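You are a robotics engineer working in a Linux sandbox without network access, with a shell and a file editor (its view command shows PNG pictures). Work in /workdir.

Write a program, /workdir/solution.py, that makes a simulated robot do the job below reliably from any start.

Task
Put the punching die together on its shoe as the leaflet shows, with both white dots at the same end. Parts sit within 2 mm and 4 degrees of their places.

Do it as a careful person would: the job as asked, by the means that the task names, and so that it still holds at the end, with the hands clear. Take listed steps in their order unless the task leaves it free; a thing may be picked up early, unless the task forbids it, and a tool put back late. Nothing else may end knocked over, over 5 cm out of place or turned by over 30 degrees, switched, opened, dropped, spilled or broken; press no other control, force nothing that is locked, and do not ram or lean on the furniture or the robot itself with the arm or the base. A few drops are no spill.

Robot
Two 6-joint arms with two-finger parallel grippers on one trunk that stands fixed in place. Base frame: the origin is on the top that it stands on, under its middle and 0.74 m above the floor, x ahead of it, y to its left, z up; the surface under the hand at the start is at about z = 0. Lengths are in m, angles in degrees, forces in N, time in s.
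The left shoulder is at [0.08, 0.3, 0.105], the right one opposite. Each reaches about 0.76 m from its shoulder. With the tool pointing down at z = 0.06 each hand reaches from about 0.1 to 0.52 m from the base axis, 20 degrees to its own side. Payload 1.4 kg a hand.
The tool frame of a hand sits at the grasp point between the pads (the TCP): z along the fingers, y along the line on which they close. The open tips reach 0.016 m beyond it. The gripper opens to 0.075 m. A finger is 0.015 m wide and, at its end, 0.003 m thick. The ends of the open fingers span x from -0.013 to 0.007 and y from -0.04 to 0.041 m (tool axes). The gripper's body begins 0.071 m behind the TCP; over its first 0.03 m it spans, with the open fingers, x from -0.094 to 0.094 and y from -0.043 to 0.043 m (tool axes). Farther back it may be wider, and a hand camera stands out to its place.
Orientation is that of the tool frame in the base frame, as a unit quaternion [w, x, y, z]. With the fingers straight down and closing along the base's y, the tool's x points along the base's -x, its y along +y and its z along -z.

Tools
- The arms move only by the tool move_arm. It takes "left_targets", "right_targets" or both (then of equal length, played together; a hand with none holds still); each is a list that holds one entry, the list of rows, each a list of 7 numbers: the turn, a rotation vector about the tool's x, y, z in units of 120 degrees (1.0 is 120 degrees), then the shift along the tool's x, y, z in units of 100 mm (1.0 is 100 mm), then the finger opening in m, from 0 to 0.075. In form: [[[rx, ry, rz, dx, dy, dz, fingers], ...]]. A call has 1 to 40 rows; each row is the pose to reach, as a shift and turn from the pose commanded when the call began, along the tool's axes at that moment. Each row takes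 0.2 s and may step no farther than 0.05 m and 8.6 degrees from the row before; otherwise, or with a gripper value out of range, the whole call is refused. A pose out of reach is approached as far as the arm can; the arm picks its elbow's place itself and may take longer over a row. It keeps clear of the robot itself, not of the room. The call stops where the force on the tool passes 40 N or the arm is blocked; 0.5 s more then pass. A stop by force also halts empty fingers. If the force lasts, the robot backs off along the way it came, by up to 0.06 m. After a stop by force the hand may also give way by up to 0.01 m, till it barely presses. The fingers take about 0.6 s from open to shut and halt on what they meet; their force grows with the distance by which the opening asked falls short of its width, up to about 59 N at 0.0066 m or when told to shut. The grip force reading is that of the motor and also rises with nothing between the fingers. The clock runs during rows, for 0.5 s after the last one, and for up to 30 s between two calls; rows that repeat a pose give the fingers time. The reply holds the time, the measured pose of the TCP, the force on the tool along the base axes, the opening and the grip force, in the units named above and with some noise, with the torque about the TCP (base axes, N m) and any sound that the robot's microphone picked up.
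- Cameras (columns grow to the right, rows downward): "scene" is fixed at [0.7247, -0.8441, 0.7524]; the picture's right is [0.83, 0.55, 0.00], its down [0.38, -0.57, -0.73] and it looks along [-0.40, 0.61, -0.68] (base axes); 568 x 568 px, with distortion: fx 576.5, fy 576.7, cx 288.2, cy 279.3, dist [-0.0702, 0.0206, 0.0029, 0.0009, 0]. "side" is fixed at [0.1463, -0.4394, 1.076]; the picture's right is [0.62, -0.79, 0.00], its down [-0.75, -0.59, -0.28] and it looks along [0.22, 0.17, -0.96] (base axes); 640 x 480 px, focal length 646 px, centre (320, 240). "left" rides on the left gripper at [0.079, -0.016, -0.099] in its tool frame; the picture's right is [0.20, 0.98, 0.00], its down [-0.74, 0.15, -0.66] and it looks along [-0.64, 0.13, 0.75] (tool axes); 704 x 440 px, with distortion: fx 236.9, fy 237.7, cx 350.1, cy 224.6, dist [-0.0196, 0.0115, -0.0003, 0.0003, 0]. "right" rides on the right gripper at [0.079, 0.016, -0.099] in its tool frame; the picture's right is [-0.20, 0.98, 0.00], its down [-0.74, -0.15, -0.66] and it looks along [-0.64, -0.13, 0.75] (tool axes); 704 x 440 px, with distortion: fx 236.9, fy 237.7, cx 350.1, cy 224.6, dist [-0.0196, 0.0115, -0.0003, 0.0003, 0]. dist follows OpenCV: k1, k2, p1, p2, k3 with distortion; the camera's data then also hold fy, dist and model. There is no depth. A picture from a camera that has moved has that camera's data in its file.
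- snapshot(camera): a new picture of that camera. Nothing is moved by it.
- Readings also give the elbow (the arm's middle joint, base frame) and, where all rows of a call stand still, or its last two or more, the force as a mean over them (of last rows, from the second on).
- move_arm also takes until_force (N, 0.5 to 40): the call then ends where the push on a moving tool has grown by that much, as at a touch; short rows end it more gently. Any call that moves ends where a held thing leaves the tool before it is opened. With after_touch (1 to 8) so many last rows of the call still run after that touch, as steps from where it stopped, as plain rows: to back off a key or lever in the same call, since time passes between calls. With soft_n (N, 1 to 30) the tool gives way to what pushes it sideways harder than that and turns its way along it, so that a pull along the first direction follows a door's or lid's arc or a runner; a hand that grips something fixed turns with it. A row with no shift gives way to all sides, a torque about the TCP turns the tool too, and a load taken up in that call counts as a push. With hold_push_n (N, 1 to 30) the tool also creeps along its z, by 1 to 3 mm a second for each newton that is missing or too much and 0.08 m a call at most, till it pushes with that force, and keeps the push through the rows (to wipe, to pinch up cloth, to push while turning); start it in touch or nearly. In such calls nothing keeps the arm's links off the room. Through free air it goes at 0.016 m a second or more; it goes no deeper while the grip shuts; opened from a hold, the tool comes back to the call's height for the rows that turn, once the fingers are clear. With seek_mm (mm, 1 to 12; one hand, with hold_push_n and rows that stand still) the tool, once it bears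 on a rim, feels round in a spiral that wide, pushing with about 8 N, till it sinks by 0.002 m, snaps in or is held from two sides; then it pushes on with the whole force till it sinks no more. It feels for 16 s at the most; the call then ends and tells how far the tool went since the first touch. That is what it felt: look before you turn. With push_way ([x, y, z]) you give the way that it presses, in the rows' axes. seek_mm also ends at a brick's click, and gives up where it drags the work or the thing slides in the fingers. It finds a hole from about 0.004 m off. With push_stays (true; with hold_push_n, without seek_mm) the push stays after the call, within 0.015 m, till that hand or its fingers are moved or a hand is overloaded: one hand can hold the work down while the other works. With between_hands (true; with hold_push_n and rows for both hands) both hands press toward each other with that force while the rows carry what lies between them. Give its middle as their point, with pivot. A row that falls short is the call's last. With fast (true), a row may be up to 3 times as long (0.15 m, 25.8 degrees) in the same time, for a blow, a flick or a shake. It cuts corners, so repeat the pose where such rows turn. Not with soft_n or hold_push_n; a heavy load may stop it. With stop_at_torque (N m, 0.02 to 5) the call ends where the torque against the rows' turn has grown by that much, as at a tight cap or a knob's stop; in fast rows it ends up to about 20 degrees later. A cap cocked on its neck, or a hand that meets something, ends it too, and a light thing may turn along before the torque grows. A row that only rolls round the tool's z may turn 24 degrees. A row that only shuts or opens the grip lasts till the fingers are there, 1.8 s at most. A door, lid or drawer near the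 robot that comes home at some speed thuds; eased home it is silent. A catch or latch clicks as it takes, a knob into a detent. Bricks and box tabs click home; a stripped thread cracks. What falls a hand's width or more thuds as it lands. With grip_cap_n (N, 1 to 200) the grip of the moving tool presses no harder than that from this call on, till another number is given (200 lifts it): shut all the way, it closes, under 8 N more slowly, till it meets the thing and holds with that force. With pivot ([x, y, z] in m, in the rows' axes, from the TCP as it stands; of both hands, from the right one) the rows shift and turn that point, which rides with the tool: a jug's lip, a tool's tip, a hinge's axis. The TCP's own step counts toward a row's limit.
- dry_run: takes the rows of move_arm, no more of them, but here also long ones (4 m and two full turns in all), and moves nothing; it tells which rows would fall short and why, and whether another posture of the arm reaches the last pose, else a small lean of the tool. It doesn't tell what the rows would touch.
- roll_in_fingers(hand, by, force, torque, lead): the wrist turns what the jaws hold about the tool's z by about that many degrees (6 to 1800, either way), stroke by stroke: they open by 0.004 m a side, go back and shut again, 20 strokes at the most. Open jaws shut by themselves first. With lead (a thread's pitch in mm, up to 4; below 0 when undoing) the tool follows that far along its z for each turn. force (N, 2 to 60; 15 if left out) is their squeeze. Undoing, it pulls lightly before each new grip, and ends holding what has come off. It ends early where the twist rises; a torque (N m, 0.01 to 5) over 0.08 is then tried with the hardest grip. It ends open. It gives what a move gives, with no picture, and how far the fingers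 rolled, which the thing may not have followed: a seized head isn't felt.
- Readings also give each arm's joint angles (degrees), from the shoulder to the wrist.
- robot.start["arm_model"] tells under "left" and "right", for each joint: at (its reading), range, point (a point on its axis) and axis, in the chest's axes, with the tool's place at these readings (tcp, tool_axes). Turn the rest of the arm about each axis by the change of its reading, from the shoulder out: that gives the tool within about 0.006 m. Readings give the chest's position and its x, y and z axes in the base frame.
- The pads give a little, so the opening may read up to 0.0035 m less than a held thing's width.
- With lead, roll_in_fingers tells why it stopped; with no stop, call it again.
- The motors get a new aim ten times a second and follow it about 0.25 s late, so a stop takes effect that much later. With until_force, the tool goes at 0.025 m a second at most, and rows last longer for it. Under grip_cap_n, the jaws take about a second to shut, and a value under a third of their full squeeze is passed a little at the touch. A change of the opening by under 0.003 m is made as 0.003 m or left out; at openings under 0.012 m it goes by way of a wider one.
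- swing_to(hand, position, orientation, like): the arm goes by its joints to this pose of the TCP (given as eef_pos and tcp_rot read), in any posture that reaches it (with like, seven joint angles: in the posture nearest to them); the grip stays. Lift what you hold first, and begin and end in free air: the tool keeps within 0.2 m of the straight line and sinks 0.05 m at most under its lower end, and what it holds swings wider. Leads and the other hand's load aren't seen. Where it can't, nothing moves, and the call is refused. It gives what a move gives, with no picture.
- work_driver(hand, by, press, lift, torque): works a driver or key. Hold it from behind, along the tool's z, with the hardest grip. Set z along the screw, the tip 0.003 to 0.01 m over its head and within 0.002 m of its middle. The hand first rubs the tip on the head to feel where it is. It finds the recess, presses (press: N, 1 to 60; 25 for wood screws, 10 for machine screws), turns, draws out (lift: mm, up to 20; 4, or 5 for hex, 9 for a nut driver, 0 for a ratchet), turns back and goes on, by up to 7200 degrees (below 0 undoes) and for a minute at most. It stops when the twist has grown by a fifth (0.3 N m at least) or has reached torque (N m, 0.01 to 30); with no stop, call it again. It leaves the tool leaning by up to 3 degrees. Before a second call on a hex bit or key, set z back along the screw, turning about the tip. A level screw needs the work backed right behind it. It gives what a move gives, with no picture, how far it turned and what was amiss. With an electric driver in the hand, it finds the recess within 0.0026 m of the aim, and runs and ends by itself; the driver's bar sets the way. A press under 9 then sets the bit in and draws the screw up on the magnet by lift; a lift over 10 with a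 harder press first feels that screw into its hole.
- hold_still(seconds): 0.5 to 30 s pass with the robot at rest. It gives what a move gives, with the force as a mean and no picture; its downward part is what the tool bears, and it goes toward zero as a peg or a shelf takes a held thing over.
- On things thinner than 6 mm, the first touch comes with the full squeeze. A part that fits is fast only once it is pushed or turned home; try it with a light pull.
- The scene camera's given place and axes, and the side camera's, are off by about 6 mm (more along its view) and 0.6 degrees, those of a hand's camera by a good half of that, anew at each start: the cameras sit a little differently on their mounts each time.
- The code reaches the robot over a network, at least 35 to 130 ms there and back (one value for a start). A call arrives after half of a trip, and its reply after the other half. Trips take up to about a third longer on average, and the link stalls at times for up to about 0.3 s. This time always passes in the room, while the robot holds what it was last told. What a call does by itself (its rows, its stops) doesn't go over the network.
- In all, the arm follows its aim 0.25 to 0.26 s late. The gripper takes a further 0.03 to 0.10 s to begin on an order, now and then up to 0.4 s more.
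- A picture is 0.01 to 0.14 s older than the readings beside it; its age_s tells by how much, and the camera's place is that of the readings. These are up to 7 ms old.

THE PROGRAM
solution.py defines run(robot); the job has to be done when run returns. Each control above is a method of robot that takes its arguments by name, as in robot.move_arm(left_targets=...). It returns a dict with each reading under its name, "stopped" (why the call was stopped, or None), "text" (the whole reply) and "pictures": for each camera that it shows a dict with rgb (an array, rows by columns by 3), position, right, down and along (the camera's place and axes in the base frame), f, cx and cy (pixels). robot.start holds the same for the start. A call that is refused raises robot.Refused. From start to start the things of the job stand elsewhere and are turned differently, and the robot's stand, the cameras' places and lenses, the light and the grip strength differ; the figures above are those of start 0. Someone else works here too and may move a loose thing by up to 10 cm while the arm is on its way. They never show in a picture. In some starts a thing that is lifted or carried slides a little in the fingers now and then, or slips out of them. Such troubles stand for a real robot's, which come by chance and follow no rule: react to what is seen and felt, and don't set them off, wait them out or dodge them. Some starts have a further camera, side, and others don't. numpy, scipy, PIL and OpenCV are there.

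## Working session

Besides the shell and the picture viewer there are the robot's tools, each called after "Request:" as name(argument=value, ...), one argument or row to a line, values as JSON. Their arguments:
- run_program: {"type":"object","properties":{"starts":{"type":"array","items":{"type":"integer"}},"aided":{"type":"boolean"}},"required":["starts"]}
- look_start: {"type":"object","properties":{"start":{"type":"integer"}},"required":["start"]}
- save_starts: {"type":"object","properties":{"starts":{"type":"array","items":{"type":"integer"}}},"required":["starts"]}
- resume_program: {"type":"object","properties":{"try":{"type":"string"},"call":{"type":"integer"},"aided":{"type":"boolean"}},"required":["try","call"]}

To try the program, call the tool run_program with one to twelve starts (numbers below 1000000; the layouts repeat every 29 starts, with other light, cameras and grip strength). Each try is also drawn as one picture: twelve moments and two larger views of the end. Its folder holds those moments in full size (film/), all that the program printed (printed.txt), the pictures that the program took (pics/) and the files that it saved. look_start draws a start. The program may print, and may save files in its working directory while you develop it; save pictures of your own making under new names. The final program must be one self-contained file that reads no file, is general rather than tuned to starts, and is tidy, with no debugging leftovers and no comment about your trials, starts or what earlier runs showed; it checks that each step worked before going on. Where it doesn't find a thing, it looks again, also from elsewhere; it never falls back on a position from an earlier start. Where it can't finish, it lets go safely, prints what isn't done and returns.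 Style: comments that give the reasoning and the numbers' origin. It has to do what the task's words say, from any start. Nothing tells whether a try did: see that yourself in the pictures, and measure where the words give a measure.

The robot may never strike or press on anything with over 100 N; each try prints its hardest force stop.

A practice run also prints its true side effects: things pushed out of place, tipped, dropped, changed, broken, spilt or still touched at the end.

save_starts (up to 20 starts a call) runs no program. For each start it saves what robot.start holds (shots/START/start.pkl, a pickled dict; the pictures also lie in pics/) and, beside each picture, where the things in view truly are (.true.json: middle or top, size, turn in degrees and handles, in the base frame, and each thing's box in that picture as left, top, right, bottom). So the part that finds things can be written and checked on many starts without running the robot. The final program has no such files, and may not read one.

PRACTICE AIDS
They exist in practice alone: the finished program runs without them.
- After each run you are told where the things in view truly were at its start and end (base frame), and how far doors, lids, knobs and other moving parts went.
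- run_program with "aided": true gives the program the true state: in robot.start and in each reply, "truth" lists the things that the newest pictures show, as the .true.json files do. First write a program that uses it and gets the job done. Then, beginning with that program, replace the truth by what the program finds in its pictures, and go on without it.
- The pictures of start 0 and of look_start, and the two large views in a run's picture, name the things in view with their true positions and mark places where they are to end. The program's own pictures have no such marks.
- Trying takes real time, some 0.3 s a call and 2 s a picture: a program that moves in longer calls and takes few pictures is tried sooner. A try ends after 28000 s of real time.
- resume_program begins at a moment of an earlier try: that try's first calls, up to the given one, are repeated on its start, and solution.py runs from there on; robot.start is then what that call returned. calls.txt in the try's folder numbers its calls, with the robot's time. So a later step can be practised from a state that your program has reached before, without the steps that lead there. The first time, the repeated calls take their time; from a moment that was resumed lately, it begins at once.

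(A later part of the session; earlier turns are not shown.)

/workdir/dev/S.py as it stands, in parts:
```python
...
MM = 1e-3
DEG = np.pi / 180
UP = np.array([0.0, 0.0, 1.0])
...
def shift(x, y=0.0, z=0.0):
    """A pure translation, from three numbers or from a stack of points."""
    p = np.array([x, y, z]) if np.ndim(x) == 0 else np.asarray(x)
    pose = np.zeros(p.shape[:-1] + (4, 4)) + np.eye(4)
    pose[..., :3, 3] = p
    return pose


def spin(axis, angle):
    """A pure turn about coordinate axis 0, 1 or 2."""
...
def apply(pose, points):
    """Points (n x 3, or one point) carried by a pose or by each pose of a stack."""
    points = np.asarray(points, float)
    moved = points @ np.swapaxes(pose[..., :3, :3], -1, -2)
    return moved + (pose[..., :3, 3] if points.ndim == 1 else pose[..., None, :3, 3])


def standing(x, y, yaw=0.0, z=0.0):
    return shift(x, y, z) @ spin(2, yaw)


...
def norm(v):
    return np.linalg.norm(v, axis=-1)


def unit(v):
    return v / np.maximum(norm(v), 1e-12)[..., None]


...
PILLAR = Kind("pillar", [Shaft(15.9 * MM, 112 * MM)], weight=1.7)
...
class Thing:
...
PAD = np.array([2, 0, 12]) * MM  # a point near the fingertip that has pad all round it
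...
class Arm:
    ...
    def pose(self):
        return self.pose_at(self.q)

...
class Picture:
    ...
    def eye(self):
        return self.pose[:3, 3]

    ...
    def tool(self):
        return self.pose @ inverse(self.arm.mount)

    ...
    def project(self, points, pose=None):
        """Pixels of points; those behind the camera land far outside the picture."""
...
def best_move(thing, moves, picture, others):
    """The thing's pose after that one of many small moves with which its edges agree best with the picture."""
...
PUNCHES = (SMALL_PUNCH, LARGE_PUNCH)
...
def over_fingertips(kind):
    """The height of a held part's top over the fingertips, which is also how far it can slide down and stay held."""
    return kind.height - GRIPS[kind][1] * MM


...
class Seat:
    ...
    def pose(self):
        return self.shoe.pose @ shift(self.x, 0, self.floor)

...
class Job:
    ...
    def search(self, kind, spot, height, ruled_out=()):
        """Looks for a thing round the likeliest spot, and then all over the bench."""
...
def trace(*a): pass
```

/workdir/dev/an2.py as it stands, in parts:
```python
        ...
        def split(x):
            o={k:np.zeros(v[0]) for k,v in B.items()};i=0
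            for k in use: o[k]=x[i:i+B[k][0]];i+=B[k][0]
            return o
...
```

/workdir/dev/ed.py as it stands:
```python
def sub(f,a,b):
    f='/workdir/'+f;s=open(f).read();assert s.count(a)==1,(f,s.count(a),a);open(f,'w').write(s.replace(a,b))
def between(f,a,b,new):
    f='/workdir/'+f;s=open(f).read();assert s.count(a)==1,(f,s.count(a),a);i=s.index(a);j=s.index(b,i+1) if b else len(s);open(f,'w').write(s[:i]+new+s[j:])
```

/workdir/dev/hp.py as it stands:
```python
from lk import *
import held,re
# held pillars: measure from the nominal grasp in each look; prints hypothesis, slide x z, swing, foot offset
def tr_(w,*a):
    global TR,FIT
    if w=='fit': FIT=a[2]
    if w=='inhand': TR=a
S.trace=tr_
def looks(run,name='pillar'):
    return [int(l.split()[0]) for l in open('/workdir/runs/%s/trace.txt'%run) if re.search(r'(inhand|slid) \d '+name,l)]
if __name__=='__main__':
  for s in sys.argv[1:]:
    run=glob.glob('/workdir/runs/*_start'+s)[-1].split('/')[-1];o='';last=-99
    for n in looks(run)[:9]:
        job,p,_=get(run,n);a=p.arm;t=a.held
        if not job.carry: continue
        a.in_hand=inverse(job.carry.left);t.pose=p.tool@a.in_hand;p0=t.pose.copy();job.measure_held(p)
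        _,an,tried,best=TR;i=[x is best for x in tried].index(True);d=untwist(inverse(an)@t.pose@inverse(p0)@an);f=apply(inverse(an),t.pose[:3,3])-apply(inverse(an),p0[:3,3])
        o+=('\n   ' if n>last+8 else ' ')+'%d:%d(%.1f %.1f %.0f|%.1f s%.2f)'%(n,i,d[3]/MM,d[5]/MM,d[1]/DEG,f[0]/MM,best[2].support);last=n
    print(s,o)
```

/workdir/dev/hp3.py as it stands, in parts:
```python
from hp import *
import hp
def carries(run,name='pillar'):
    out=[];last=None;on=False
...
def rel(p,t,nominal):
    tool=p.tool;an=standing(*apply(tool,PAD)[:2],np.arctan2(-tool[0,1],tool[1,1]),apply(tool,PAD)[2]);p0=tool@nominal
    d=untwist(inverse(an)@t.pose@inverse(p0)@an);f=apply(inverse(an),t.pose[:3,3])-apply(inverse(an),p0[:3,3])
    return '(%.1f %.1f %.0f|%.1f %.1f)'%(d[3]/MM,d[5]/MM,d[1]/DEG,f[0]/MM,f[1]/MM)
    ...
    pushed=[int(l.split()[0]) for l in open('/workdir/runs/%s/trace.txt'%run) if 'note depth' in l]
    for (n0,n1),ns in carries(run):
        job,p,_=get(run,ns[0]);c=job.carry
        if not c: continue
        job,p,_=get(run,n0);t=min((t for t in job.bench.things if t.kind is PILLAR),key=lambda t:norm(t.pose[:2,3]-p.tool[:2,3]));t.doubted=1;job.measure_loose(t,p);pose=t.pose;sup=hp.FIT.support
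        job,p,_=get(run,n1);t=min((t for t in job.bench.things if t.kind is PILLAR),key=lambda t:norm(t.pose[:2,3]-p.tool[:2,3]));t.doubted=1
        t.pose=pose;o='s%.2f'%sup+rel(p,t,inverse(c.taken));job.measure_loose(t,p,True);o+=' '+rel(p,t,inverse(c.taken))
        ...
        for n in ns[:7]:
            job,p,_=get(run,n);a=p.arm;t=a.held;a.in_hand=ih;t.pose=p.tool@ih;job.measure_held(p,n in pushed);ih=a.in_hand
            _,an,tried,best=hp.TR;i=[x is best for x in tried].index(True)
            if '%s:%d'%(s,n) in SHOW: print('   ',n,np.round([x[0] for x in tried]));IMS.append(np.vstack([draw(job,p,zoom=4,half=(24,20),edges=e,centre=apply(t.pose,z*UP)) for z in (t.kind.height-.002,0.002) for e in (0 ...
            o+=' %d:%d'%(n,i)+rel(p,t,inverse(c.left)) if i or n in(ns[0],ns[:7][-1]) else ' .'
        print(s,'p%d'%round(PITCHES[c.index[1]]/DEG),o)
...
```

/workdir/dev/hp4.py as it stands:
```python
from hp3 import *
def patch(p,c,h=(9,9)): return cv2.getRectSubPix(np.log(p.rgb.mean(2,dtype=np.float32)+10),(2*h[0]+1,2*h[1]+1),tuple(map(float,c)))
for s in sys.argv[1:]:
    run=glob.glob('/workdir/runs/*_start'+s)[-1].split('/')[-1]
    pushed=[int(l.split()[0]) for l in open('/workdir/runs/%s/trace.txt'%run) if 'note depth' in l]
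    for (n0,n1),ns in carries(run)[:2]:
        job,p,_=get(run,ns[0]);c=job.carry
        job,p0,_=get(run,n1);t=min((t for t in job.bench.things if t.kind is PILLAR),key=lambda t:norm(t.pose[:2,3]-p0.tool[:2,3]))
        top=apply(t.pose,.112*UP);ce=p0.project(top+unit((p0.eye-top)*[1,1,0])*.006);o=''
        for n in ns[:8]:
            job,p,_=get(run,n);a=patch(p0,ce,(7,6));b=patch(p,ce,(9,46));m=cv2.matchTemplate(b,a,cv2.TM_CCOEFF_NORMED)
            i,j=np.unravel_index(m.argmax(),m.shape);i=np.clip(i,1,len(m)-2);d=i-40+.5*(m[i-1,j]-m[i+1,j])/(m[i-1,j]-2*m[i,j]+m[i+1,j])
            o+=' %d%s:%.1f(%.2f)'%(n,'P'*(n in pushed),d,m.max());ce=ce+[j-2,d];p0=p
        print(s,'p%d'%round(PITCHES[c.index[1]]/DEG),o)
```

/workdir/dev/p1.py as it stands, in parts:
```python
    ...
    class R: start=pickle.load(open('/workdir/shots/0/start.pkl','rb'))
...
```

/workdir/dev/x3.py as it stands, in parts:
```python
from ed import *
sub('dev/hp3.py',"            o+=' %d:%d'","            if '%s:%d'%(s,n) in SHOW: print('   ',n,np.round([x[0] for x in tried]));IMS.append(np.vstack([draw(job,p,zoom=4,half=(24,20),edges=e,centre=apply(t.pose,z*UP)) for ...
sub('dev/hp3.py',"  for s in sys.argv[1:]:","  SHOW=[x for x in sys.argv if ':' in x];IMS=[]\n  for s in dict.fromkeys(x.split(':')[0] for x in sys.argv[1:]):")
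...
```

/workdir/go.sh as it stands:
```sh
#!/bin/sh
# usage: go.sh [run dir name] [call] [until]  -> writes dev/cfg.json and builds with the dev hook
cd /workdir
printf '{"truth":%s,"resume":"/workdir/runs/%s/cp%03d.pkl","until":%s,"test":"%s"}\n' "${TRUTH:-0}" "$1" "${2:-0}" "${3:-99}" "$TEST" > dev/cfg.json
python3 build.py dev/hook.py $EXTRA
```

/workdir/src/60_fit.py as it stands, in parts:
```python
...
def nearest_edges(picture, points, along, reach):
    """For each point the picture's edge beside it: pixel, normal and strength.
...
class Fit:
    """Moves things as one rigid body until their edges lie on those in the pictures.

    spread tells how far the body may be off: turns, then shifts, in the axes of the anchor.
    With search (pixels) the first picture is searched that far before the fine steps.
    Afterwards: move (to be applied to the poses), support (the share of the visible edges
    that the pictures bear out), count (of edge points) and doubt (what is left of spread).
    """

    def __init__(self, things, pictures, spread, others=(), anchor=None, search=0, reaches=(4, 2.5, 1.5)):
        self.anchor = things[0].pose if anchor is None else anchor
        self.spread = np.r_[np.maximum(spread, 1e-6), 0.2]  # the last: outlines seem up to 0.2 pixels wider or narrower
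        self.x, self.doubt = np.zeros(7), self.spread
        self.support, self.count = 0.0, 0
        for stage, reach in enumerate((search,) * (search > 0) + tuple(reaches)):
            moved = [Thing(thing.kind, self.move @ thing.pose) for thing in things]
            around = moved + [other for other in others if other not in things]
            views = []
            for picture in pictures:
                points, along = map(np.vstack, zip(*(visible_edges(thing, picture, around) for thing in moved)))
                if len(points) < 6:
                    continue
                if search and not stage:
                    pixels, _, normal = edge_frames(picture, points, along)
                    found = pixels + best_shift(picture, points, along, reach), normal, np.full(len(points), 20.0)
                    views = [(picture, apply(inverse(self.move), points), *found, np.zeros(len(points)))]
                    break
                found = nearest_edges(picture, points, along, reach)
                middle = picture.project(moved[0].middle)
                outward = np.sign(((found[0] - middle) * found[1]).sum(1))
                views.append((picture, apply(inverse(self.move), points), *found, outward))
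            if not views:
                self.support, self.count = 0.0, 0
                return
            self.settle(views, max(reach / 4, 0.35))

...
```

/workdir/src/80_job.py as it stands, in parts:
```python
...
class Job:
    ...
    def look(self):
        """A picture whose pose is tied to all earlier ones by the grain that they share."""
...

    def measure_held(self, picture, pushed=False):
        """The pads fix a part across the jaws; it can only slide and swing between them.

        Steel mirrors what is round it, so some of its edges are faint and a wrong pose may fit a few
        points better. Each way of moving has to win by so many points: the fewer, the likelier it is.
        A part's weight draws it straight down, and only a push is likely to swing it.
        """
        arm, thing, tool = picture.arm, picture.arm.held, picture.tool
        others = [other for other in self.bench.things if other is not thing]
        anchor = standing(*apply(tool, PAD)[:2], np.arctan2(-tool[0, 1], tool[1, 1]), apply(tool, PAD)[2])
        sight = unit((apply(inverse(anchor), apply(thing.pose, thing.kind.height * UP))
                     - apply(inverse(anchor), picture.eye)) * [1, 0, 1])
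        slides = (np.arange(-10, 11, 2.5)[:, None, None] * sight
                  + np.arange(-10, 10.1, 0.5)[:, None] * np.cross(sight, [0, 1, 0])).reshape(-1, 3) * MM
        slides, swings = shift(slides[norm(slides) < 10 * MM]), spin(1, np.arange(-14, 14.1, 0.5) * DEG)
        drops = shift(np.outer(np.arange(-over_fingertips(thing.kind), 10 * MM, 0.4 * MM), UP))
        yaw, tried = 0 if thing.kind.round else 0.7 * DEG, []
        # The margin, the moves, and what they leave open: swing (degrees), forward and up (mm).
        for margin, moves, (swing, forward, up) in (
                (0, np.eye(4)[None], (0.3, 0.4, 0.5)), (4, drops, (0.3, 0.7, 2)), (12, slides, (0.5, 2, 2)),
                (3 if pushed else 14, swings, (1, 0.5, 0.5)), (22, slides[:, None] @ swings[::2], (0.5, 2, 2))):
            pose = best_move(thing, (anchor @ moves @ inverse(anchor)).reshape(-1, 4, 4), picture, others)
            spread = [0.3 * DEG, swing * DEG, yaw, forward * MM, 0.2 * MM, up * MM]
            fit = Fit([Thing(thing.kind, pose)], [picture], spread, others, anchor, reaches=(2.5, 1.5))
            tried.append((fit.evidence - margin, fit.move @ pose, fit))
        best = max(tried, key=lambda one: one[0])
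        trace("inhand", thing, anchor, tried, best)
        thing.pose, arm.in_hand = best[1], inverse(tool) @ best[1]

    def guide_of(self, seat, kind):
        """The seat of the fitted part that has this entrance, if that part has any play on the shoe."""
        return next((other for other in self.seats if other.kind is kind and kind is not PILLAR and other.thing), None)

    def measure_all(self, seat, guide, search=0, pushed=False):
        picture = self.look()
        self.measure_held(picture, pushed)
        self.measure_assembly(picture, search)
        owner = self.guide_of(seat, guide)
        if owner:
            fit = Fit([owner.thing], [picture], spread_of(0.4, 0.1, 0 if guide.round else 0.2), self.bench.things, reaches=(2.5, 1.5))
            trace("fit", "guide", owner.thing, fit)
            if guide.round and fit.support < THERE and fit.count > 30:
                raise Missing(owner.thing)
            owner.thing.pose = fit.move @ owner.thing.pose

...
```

View /workdir/v/a.png

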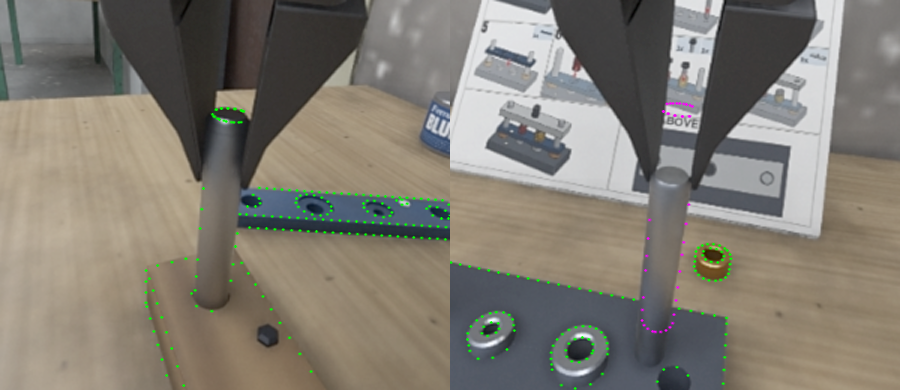

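```bash
cd /workdir/dev
cat > x2.py <<'EOF'
from ed import *
sub('src/60_fit.py','''    With search (pixels) the first picture is searched that far before the fine steps.
''','''    With search (pixels) the first picture is searched that far before the fine steps.
    With an earlier picture of a held thing, only the change since then counts: the camera rides
    on the gripper, so whatever misleads the fit in both pictures drops out.
''')
sub('src/60_fit.py','search=0, reaches=(4, 2.5, 1.5)):','search=0, reaches=(4, 2.5, 1.5), earlier=None):')
sub('src/60_fit.py','''                middle = picture.project(moved[0].middle)
''','''                if earlier:
                    back = earlier.pose @ inverse(self.move @ picture.pose)
                    pixels, _, strength = nearest_edges(earlier, apply(back, points), along @ back[:3, :3].T, reach)
                    found = found[0] - pixels + earlier.project(apply(back, points)), found[1], np.minimum(found[2], strength)
                middle = picture.project(moved[0].middle)
''')
sub('src/80_job.py','def measure_held(self, picture, pushed=False):','def measure_held(self, picture, before_push=None):')
sub('src/80_job.py','''        sight = unit((apply(inverse(anchor), apply(thing.pose, thing.kind.height * UP))
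''','''        if before_push and thing.kind.round:
            spread = [0, 2 * DEG, 0, 0.1 * MM, 0, 0.1 * MM]
            fit = Fit([thing], [picture], spread, others, anchor, reaches=(2, 1.5), earlier=before_push)
            trace("fit", "swung", thing, fit)
            thing.pose = fit.move @ thing.pose
        sight = unit((apply(inverse(anchor), apply(thing.pose, thing.kind.height * UP))
''')
sub('src/80_job.py',"(4, drops,","(12 if before_push else 4, drops,")
sub('src/80_job.py',"(3 if pushed else 14, swings","(9 if before_push else 14, swings")
sub('src/80_job.py','''        picture = self.look()
        self.measure_held(picture, pushed)''','''        earlier, picture = self.calibration.pictures[-1], self.look()
        self.measure_held(picture, earlier if pushed else None)''')
sub('dev/hp3.py',"job.measure_held(p,n in pushed);ih=a.in_hand","job.measure_held(p,prev if n in pushed else None);ih=a.in_hand;prev=p")
sub('dev/hp3.py',"if i or n in(ns[0]","if i or n in pushed or n in(ns[0]")
sub('dev/hp3.py',"t=min((t for t in job.bench.things if t.kind is PILLAR),key=lambda t:norm(t.pose[:2,3]-p.tool[:2,3]));t.doubted=1;job","t=min((t for t in job.bench.things if t.kind is KIND),key=lambda t:norm(t.pose[:2,3]-p.tool[:2,3]));t.doubted=1;job")
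sub('dev/hp3.py',"t.kind is PILLAR),key=lambda t:norm(t.pose[:2,3]-p.tool[:2,3]));t.doubted=1\n","t.kind is KIND),key=lambda t:norm(t.pose[:2,3]-p.tool[:2,3]));t.doubted=1\n")
sub('dev/hp3.py',"in carries(run):","in carries(run,KIND.name):")
sub('dev/hp3.py',"import hp\n","import hp,os\nKIND=globals()[os.environ.get('K','PILLAR')]\n")
sub('dev/hp3.py',"if 'note depth' in l]","if 'note depth' in l]\n    if KIND in PUNCHES: pushed=[n for c in carries(run,KIND.name) for n in c[1][2:]]")
EOF
python3 x2.py; cd ..; ./go.sh none 0; cd dev; python3 hp3.py 324 326 330 334 339 340 341 303 | cut -c1-220 | sed 's/^\(... p[0-9-]*\) s[^)]*)/\1/'
```

```text
324 p15 (1.1 1.2 -0|1.1 0.4) 127:0(1.1 1.4 0|1.1 0.5) 129:0(1.1 1.5 0|1.1 0.6)
324 p25 (1.1 2.9 -0|1.5 0.3) 150:0(1.3 2.8 -0|1.6 0.5) . 156:0(1.3 2.9 -0|1.3 0.8)
326 p15 (0.0 -1.6 0|-0.3 0.7) 131:0(0.2 -1.6 0|-0.3 0.5) 133:0(0.3 -1.7 1|-0.6 0.6)
326 p25 (2.9 1.0 -0|3.4 0.3) 155:0(2.9 0.9 -0|3.4 0.1) . 163:3(3.0 0.5 6|-5.5 0.4) . 169:0(3.0 0.7 10|-10.9 0.7) . 175:0(3.0 0.9 13|-13.8 0.9)
330 p15 (-1.8 1.0 0|-1.9 0.3) 240:1(-1.1 1.4 0|-1.5 -0.3) . 246:3(-1.2 0.7 2|-4.1 -0.5) . 252:0(-1.1 0.6 2|-4.4 -0.8) 254:0(-1.1 0.5 2|-4.4 -1.0)
330 p10 (-0.6 1.1 0|-0.8 -0.4) 274:0(-0.4 0.9 -0|-0.4 -0.8) 276:0(-0.3 0.7 0|-0.5 -0.9)
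334 p10 (1.1 0.1 -0|1.2 -0.7) 130:1(1.6 -2.1 -0|1.7 -0.5) . 138:0(1.5 -2.6 0|1.2 -0.2) 140:0(1.5 -2.7 0|1.0 -0.1)
334 p10 (1.6 -0.8 0|1.4 -0.8) 160:0(1.6 -0.9 0|1.3 -1.0) . 166:3(1.5 -1.4 3|-2.2 -0.8) 168:0(1.5 -1.4 3|-2.3 -0.8)
339 p25 (-1.4 1.6 -0|-1.4 -0.1) 126:0(-1.0 1.6 -0|-0.9 -0.4) 128:0(-0.9 1.5 -0|-0.9 -0.5)
339 p15 (-0.2 0.6 -0|-0.2 0.1) 148:0(-0.1 0.7 0|-0.4 -0.3) . 154:0(0.1 0.6 2|-2.0 -0.5) . 160:0(0.3 0.5 2|-2.4 -0.6) . 166:0(0.4 0.4 3|-3.1 -0.5)
339 p50 (-1.7 0.0 -0|-1.7 4.2) 235:0(-0.3 -1.6 -0|0.0 4.2) . 243:0(-0.3 -1.5 -1|0.4 4.1)
339 p-50 (-2.3 0.5 0|-2.3 1.0) 287:0(0.1 2.5 0|-0.2 1.2) . 293:0(0.0 2.0 0|-0.2 1.3) . 299:0(-0.1 1.6 0|-0.1 1.4) . 305:0(-0.3 1.1 -0|-0.2 1.6)
339 p15 (-0.1 0.6 0|-0.1 0.0) 382:0(0.0 0.4 0|-0.3 -0.2) 384:0(0.1 0.3 0|-0.5 -0.4)
340 p10 (-0.2 1.3 0|-0.2 -0.1) 131:1(-0.5 1.2 -0|-0.2 0.1) 133:0(-0.5 1.3 -0|-0.1 0.2)
340 p15 (0.5 1.8 -0|0.7 0.1) 153:0(0.6 1.8 -0|1.2 0.2) . 160:0(0.9 2.3 0|0.9 -0.4) . 167:0(1.1 2.0 0|0.5 -0.5) . 173:0(1.2 1.8 1|0.1 -0.5)
341 p15 (1.4 0.2 0|1.4 -0.5) 132:1(1.7 -13.1 -0|1.8 -0.5) 134:0(1.8 -13.0 -0|1.9 -0.5)
341 p10 (2.1 1.2 -0|2.4 -0.1) 167:0(2.4 1.7 0|2.4 -0.8) . 174:0(2.5 1.5 0|2.1 -0.9) 176:0(2.6 1.2 0|2.0 -0.9)
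303 p20 (-0.6 0.5 0|-0.7 0.8) 135:0(-0.5 0.7 0|-0.7 0.7) . 141:0(-0.3 0.7 1|-2.3 0.7) . 147:0(-0.2 0.5 2|-3.1 0.6) 149:0(-0.1 0.6 2|-3.2 0.7)
303 p25 (1.2 1.7 -0|1.2 0.4) 169:3(1.3 1.4 11|-15.2 0.8)
```

```bash
cd /workdir/dev && sed -i "s/print('   ',n,np.round(\[x\[0\] for x in tried\]))/print('   ',n,np.round([x[2].evidence for x in tried]),'diff sup %.2f n %d'%(hp.FIT.support,hp.FIT.count))/" hp3.py && python3 hp3.py 326:163 326:169 330:246 330:252 334:166 339:154 303:169 | grep "^  "
```

```text
    163 [18. 33. 32. 36. 36.] diff sup 0.38 n 66
    169 [36. 36. 36. 37. 37.] diff sup 0.63 n 61
    246 [26. 26. 28. 36. 38.] diff sup 0.69 n 69
    252 [38. 36. 36. 38. 41.] diff sup 0.73 n 68
    166 [25. 28. 31. 34. 34.] diff sup 0.70 n 63
    154 [34. 35. 36. 41. 36.] diff sup 0.68 n 71
    169 [14.  1. 19. 28. 29.] diff sup 0.68 n 64
```

View /workdir/v/a.png

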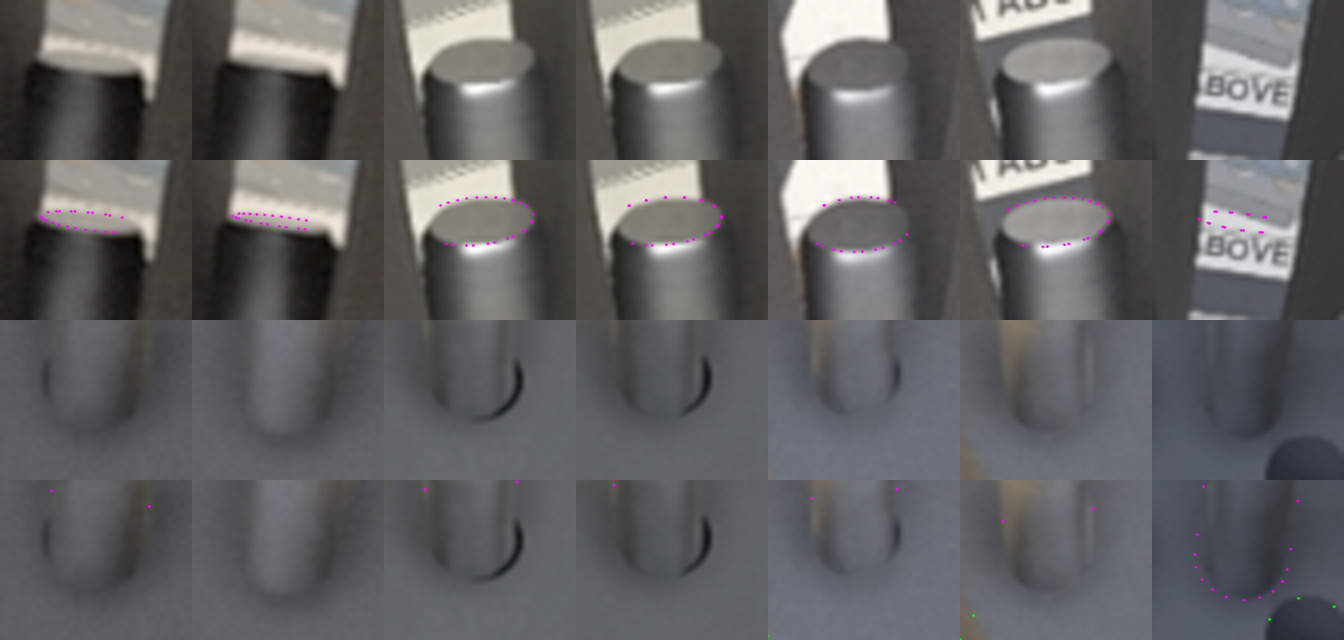

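```bash
cd /workdir/dev && cat > x2.py <<'EOF'
from ed import *
between('src/80_job.py','''    def measure_held(self''','''    def guide_of''','''    def measure_held(self, picture, before_push=None):
        """The pads fix a part across the jaws; it can only slide and swing between them.

        A push may swing it a little, which is followed from the picture before that push. Otherwise
        it is looked for afresh. Steel mirrors what is round it, so some of its edges are faint and a wrong
        pose may fit a few points better: the less likely a move, the more points it has to win by.
        """
        arm, thing, tool = picture.arm, picture.arm.held, picture.tool
        others = [other for other in self.bench.things if other is not thing]
        anchor = standing(*apply(tool, PAD)[:2], np.arctan2(-tool[0, 1], tool[1, 1]), apply(tool, PAD)[2])
        if before_push and thing.kind.round:
            spread = [0, 2 * DEG, 0, 0.1 * MM, 0, 0.1 * MM]
            fit = Fit([thing], [picture], spread, others, anchor, reaches=(2, 1.5), earlier=before_push)
            trace("fit", "swung", thing, fit)
            if fit.support > 0.55:  # it is 0.6 and more where the edges could be followed
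                thing.pose = fit.move @ thing.pose
                arm.in_hand = inverse(tool) @ thing.pose
                return
        sight = unit((apply(inverse(anchor), apply(thing.pose, thing.kind.height * UP))
                     - apply(inverse(anchor), picture.eye)) * [1, 0, 1])
        slides = (np.arange(-10, 11, 2.5)[:, None, None] * sight
                  + np.arange(-10, 10.1, 0.5)[:, None] * np.cross(sight, [0, 1, 0])).reshape(-1, 3) * MM
        slides, swings = shift(slides[norm(slides) < 10 * MM]), spin(1, np.arange(-14, 14.1, 0.5) * DEG)
        drops = shift(np.outer(np.arange(-over_fingertips(thing.kind), 10 * MM, 0.4 * MM), UP))
        yaw, tried = 0 if thing.kind.round else 0.7 * DEG, []
        # The margin, the moves, and what they leave open: swing (degrees), forward and up (mm).
        for margin, moves, (swing, forward, up) in (
                (0, np.eye(4)[None], (0.3, 0.4, 0.5)), (12 if before_push else 4, drops, (0.3, 0.7, 2)),
                (12, slides, (0.5, 2, 2)), (10 if before_push else 14, swings, (1, 0.5, 0.5)),
                (22, slides[:, None] @ swings[::2], (0.5, 2, 2))):
            pose = best_move(thing, (anchor @ moves @ inverse(anchor)).reshape(-1, 4, 4), picture, others)
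            spread = [0.3 * DEG, swing * DEG, yaw, forward * MM, 0.2 * MM, up * MM]
            fit = Fit([Thing(thing.kind, pose)], [picture], spread, others, anchor, reaches=(2.5, 1.5))
            tried.append((fit.evidence - margin, fit.move @ pose, fit))
        best = max(tried, key=lambda one: one[0])
        trace("inhand", thing, anchor, tried, best)
        thing.pose, arm.in_hand = best[1], inverse(tool) @ best[1]

''')
sub('dev/hp3.py',"job.measure_held(p,prev if n in pushed else None)","hp.TR=None;job.measure_held(p,prev if n>=min([m for m in pushed if m in ns]+[1e9]) else None)")
sub('dev/hp3.py',"_,an,tried,best=hp.TR;i=[x is best for x in tried].index(True)","tried=hp.TR[2] if hp.TR else [];i=[x is hp.TR[3] for x in tried].index(True) if hp.TR else 9")
sub('dev/hp3.py',"o+=' %d:%d'%(n,i)+rel(p,t,inverse(c.left)) if i or n in pushed or n in(ns[0],ns[:7][-1]) else ' .'","r=rel(p,t,inverse(c.left));o+=(' %d:%d'%(n,i)+r if i<9 else ' T%.2f'%hp.FIT.support+r[r.index('|'):r.rindex(' ')])")
EOF
python3 x2.py; cd ..; ./go.sh none 0; cd dev; F='s/^\(... p[0-9-]*\) s[^)]*)/\1/'; python3 hp3.py 326 330 334 339 340 303 | grep T0| cut -c1-220 | sed "$F"; for k in SMALL_PUNCH LARGE_PUNCH; do K=$k python3 hp3.py 330 332 339 340 341 344 305 | cut -c1-240 | sed "$F"; done
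```

```text
326 p25 (2.9 1.0 -0|3.4 0.3) 155:0(2.9 0.9 -0|3.4 0.1) 157:0(3.0 0.7 -0|3.1 0.3) 163:3(3.0 0.5 6|-5.7 0.4) T0.71|-4.8 T0.59|-9.9 T0.71|-10.3 175:3(3.1 0.8 15|-16.9 0.6)
330 p15 (-1.8 1.0 0|-1.9 0.3) 240:1(-1.1 1.4 0|-1.5 -0.3) 242:0(-1.0 1.1 0|-1.6 -0.4) T0.69|-1.6 T0.68|-1.6 T0.69|-1.7 T0.68|-1.7
334 p10 (1.1 0.1 -0|1.2 -0.7) 130:1(1.6 -2.1 -0|1.7 -0.5) 132:0(1.5 -2.5 0|1.4 -0.3) T0.72|1.4 T0.68|1.4
334 p10 (1.6 -0.8 0|1.4 -0.8) 160:0(1.6 -0.9 0|1.3 -1.0) 162:0(1.7 -0.9 0|1.2 -0.9) T0.70|1.2 T0.67|1.2
339 p15 (-0.2 0.6 -0|-0.2 0.1) 148:0(-0.1 0.7 0|-0.4 -0.3) 150:0(0.1 0.7 0|-0.5 -0.4) T0.68|-1.8 T0.79|-1.8 T0.79|-1.9 T0.80|-1.9 T0.76|-2.3
339 p-50 (-2.3 0.5 0|-2.3 1.0) 287:0(0.1 2.5 0|-0.2 1.2) 289:0(0.1 2.3 0|-0.2 1.3) 293:0(0.0 2.0 0|-0.2 1.3) 295:0(-0.1 1.8 0|-0.2 1.4) 299:0(-0.1 1.6 0|-0.2 1.4) T0.59|-0.3 T0.61|-0.2
340 p15 (0.5 1.8 -0|0.7 0.1) 153:0(0.6 1.8 -0|1.2 0.2) 155:0(0.9 2.3 -0|1.3 -0.2) T0.65|1.0 T0.75|1.1 T0.72|1.0 T0.71|1.2 T0.72|0.9
303 p20 (-0.6 0.5 0|-0.7 0.8) 135:0(-0.5 0.7 0|-0.7 0.7) 137:0(-0.3 0.8 0|-0.8 0.7) T0.70|-2.1 T0.78|-2.4 T0.75|-2.7 T0.70|-2.8
330 p10 (-0.9 0.1 0|-1.0 -0.6) 456:0(-0.9 -0.0 0|-1.1 -1.0) 458:0(-0.8 -0.1 0|-0.9 -1.0) T0.76|-1.1
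332 p10 (0.6 -1.0 0|0.5 -0.3) 351:0(0.6 -1.1 0|0.6 -0.2) 353:0(0.7 -1.1 0|0.6 -0.2) T0.78|0.6
339 p20 (-0.9 0.4 0|-1.0 0.3) 553:0(-0.9 0.3 0|-0.9 0.2) 555:0(-1.0 0.3 0|-1.0 0.1) T0.65|-0.7 T0.72|-1.0
340 p10 (0.5 0.6 -0|0.5 -0.1) 346:0(0.5 0.5 -0|0.6 -0.0) 348:0(0.6 0.6 -0|0.8 0.0) 358:0(0.5 0.3 -0|0.7 -0.1) T0.65|0.7
341 p10 (0.3 0.2 -0|0.3 -0.3) 364:0(0.4 -0.1 -0|0.4 -0.3) 366:0(0.5 -0.2 -0|0.6 -0.3) T0.76|0.7 T0.79|0.5 T0.80|0.4 T0.74|0.2 T0.68|0.3
344 p-10 (0.1 0.2 0|0.0 0.3) 479:0(0.2 0.1 -0|0.2 0.3) 481:0(0.1 0.0 -0|0.2 0.2) T0.56|0.2 T0.73|0.2
305 p35 (-2.8 0.3 0|-3.0 -0.9) 322:0(-2.7 0.3 0|-2.8 -1.2) 324:0(-2.6 0.2 0|-2.6 -1.3) T0.74|-2.3 336:3(-2.4 0.2 7|-7.7 -1.0) 338:0(-2.3 0.2 7|-7.5 -0.8) T0.71|-11.7 344:0(-2.2 0.4 13|-11.7 -0.8)
330 p5 (-0.8 0.6 0|-0.9 -0.3) 489:0(-0.7 0.4 0|-0.7 -0.2) 491:0(-0.6 0.3 -0|-0.4 -0.2) T0.76|-0.5
332 p10 (0.4 0.6 -0|0.5 0.3) 386:0(0.5 0.5 -0|0.5 0.6) 388:0(0.6 0.4 -0|0.7 0.6) T0.87|0.7 T0.88|0.7 T0.89|0.7 T0.85|0.8 T0.85|0.8
339 p15 (0.3 -0.1 -0|0.3 -0.3) 595:0(0.3 -0.2 -0|0.5 -0.5) 597:0(0.4 -0.3 -0|0.7 -0.6) T0.81|0.7 T0.71|0.9 T0.72|0.5 T0.78|0.5
340 p5 (-0.1 1.2 -0|0.1 0.4) 387:0(0.0 1.1 -0|0.2 0.5) 389:0(0.1 1.0 -0|0.5 0.5) T0.77|0.5
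344 p10 (1.3 1.4 -0|1.5 -0.4) 521:0(1.4 1.3 -0|1.7 -0.2) 523:0(1.4 1.3 -0|1.6 -0.2) T0.83|1.5 T0.80|1.5
```

```bash
cd /workdir/dev && cat > dn.py <<'EOF'
import glob,re,sys,numpy as np
np.set_printoptions(precision=2,suppress=True)
P={1:[],2:[]};Q=[];N=[];R=[]
for f in glob.glob('/workdir/runs/%s*/trace.txt'%sys.argv[1]):
    seq=[];prev=None
    for l in open(f):
        m=re.search(r' (down|push) +z(\S+) rtz \[(.*?)\]',l)
        if m and m[1]=='down':
            e=np.array(m[3].split(),float)
            if seq and abs(seq[-1][0]-float(m[2]))<.3: P[min(len(seq),2)].append((seq[-1][1],e));seq.append((float(m[2]),e))
            else:
                if seq: R.append((seq[-1][1],e))
                seq=[(float(m[2]),e)]
        elif m and seq: Q.append((seq[-1][1],np.array(m[3].split(),float)));N.append(len(seq));seq=[]
        elif 'travel' in l or 'glide' in l or 'width' in l: seq=[]
for k,v in [('look->1st',R),('1->2',P[1]),('2->3',P[2]),('down->push',Q)]:
    v=np.array(v);v=v[abs(v).max((1,2))<5];a,b=v[:,0],v[:,1];print(k,len(v),'mean',b.mean(0),'rms',np.sqrt((a**2).mean(0)),np.sqrt((b**2).mean(0)),'slope',(a*b).sum(0)/(a*a).sum(0))
print(np.bincount(N))
EOF
python3 dn.py 024; cat p1.py
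```

```text
look->1st 182 mean [-0.02  0.05 -0.23] rms [0.97 0.66 0.99] [0.92 0.58 0.83] slope [0.34 0.22 0.26]
1->2 56 mean [-0.04  0.03 -0.15] rms [1.48 0.81 1.06] [0.87 0.6  0.82] slope [0.13 0.28 0.25]
2->3 18 mean [ 0.03  0.14 -0.33] rms [1.27 0.86 0.84] [1.04 0.5  0.8 ] slope [ 0.33  0.21 -0.  ]
down->push 187 mean [0.   0.02 0.69] rms [0.61 0.45 0.77] [0.86 0.47 1.38] slope [ 0.1   0.17 -0.2 ]
[  0 135  38  18]
from sv import *
def bench_for(l):
    class R: start=pickle.load(open('/workdir/shots/0/start.pkl','rb'))
    arms=[Arm(R,h) for h in SIDE]
    for a in arms: a.q=FOLDED.copy();a.errors[:]=0
    B=Bench(arms);B.things=true_things(l)
    L=[t for t in truth(l) if t['name']=='leaflet'] or [dict(centre=[.598,.22],yaw=-93)]
    lp=standing(*L[0]['centre'][:2],L[0]['yaw']*DEG)
    pl=sorted([t.pose for t in B.things if t.kind is PILLAR],key=lambda T:T[:3,3]@T[:3,0]);B.things.append(Thing(RACK,pl[0]@shift(.085,0,-.004)))
    n=B.things[-1].pose[:3,1];B.fixed+=[Thing(EASEL,lp),Thing(WALL,spin(2,yaw_of(B.things[-1].pose))@shift(0,max(*apply(lp,EASEL.points)@n,*(arm_base(h)@n+.3 for h in SIDE))))]
    class SW: low=np.array([-.1,-.75]);CELL=.002;shape=(500,750)
    B.sweep=SW;c=np.ones(SW.shape,np.uint8)
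    for t in truth(l):
        if 'tin' in t['name'] or 'carton' in t['name']:
            pts=apply(standing(*t['centre'][:2],t['yaw']*DEG),np.array([[1,1,0],[1,-1,0],[-1,-1,0],[-1,1,0]])*t['size']/2)[:,:2];cv2.fillConvexPoly(c,((pts-SW.low)/.002).astype(np.int32)[:,::-1],0)
    B.to_clutter=cv2.distanceTransform(c,cv2.DIST_L2,3)*.002
    return B
if __name__=='__main__':
  for l in map(int,sys.argv[1:]) if sys.argv[1:] else range(29):
    B=bench_for(l);shoe=[t for t in B.things if t.kind is SHOE];done=[];o='';t0=time.time()
    if not shoe: print(l,'no shoe');continue
    for st in STEPS:
        seat=Seat(shoe[0],*st);c=[t for t in B.things if t.kind is st[0] and t not in done];nm=''.join(w[0] for w in st[0].name.split()).upper()
        if not c: o+=f' {nm}?';continue
        t=c[0];o+=' '+nm+':'
        for k in range(4):
            p=B.plan(t,seat)
            if not np.isfinite(p.cost):
                p=B.plan_drag(t)
                if np.isfinite(p.cost):
                    T=t.pose@p.taken;sk=np.arcsin(-p.taken[0,1]*np.sign(p.taken[1,1]))*(not t.kind.round);pad=apply(T,PAD);o+='drag(%s c%.1f pitch%.0f roll%.0f skew%.0f x%.0f mv%s %.0f)'%(p.arm.hand[0],p.cost,np.arccos(-T[2,2])/DEG,np.arcsin(T[2,1])/DEG,sk/DEG,apply(p.taken,PAD)[0]/MM,((p.moves[-1]@t.pose-t.pose)[:2,3]/MM).round(),untwist(p.moves[-1])[2]/DEG);t.pose=shift(-3*MM*UP)@p.moves[-1]@shift(pad)@spin(2,sk)@shift(-pad)@t.pose;continue
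            if not np.isfinite(p.cost): o+='FAIL(r%.3f)'%min(norm(t.pose[:2,3]-arm_base(h)[:2]) for h in SIDE);break
            o+=p.arm.hand[0]+'%d'%round(PITCHES[p.index[1]]/DEG)
            if p.spot is None: o+='+%d'%round(p.drop/MM) if p.drop else '';break
            t.pose=p.spot;o+='>'
        t.pose=seat.pose;done.append(t)
    print(l,'%.0fs'%(time.time()-t0),o,flush=True)
```

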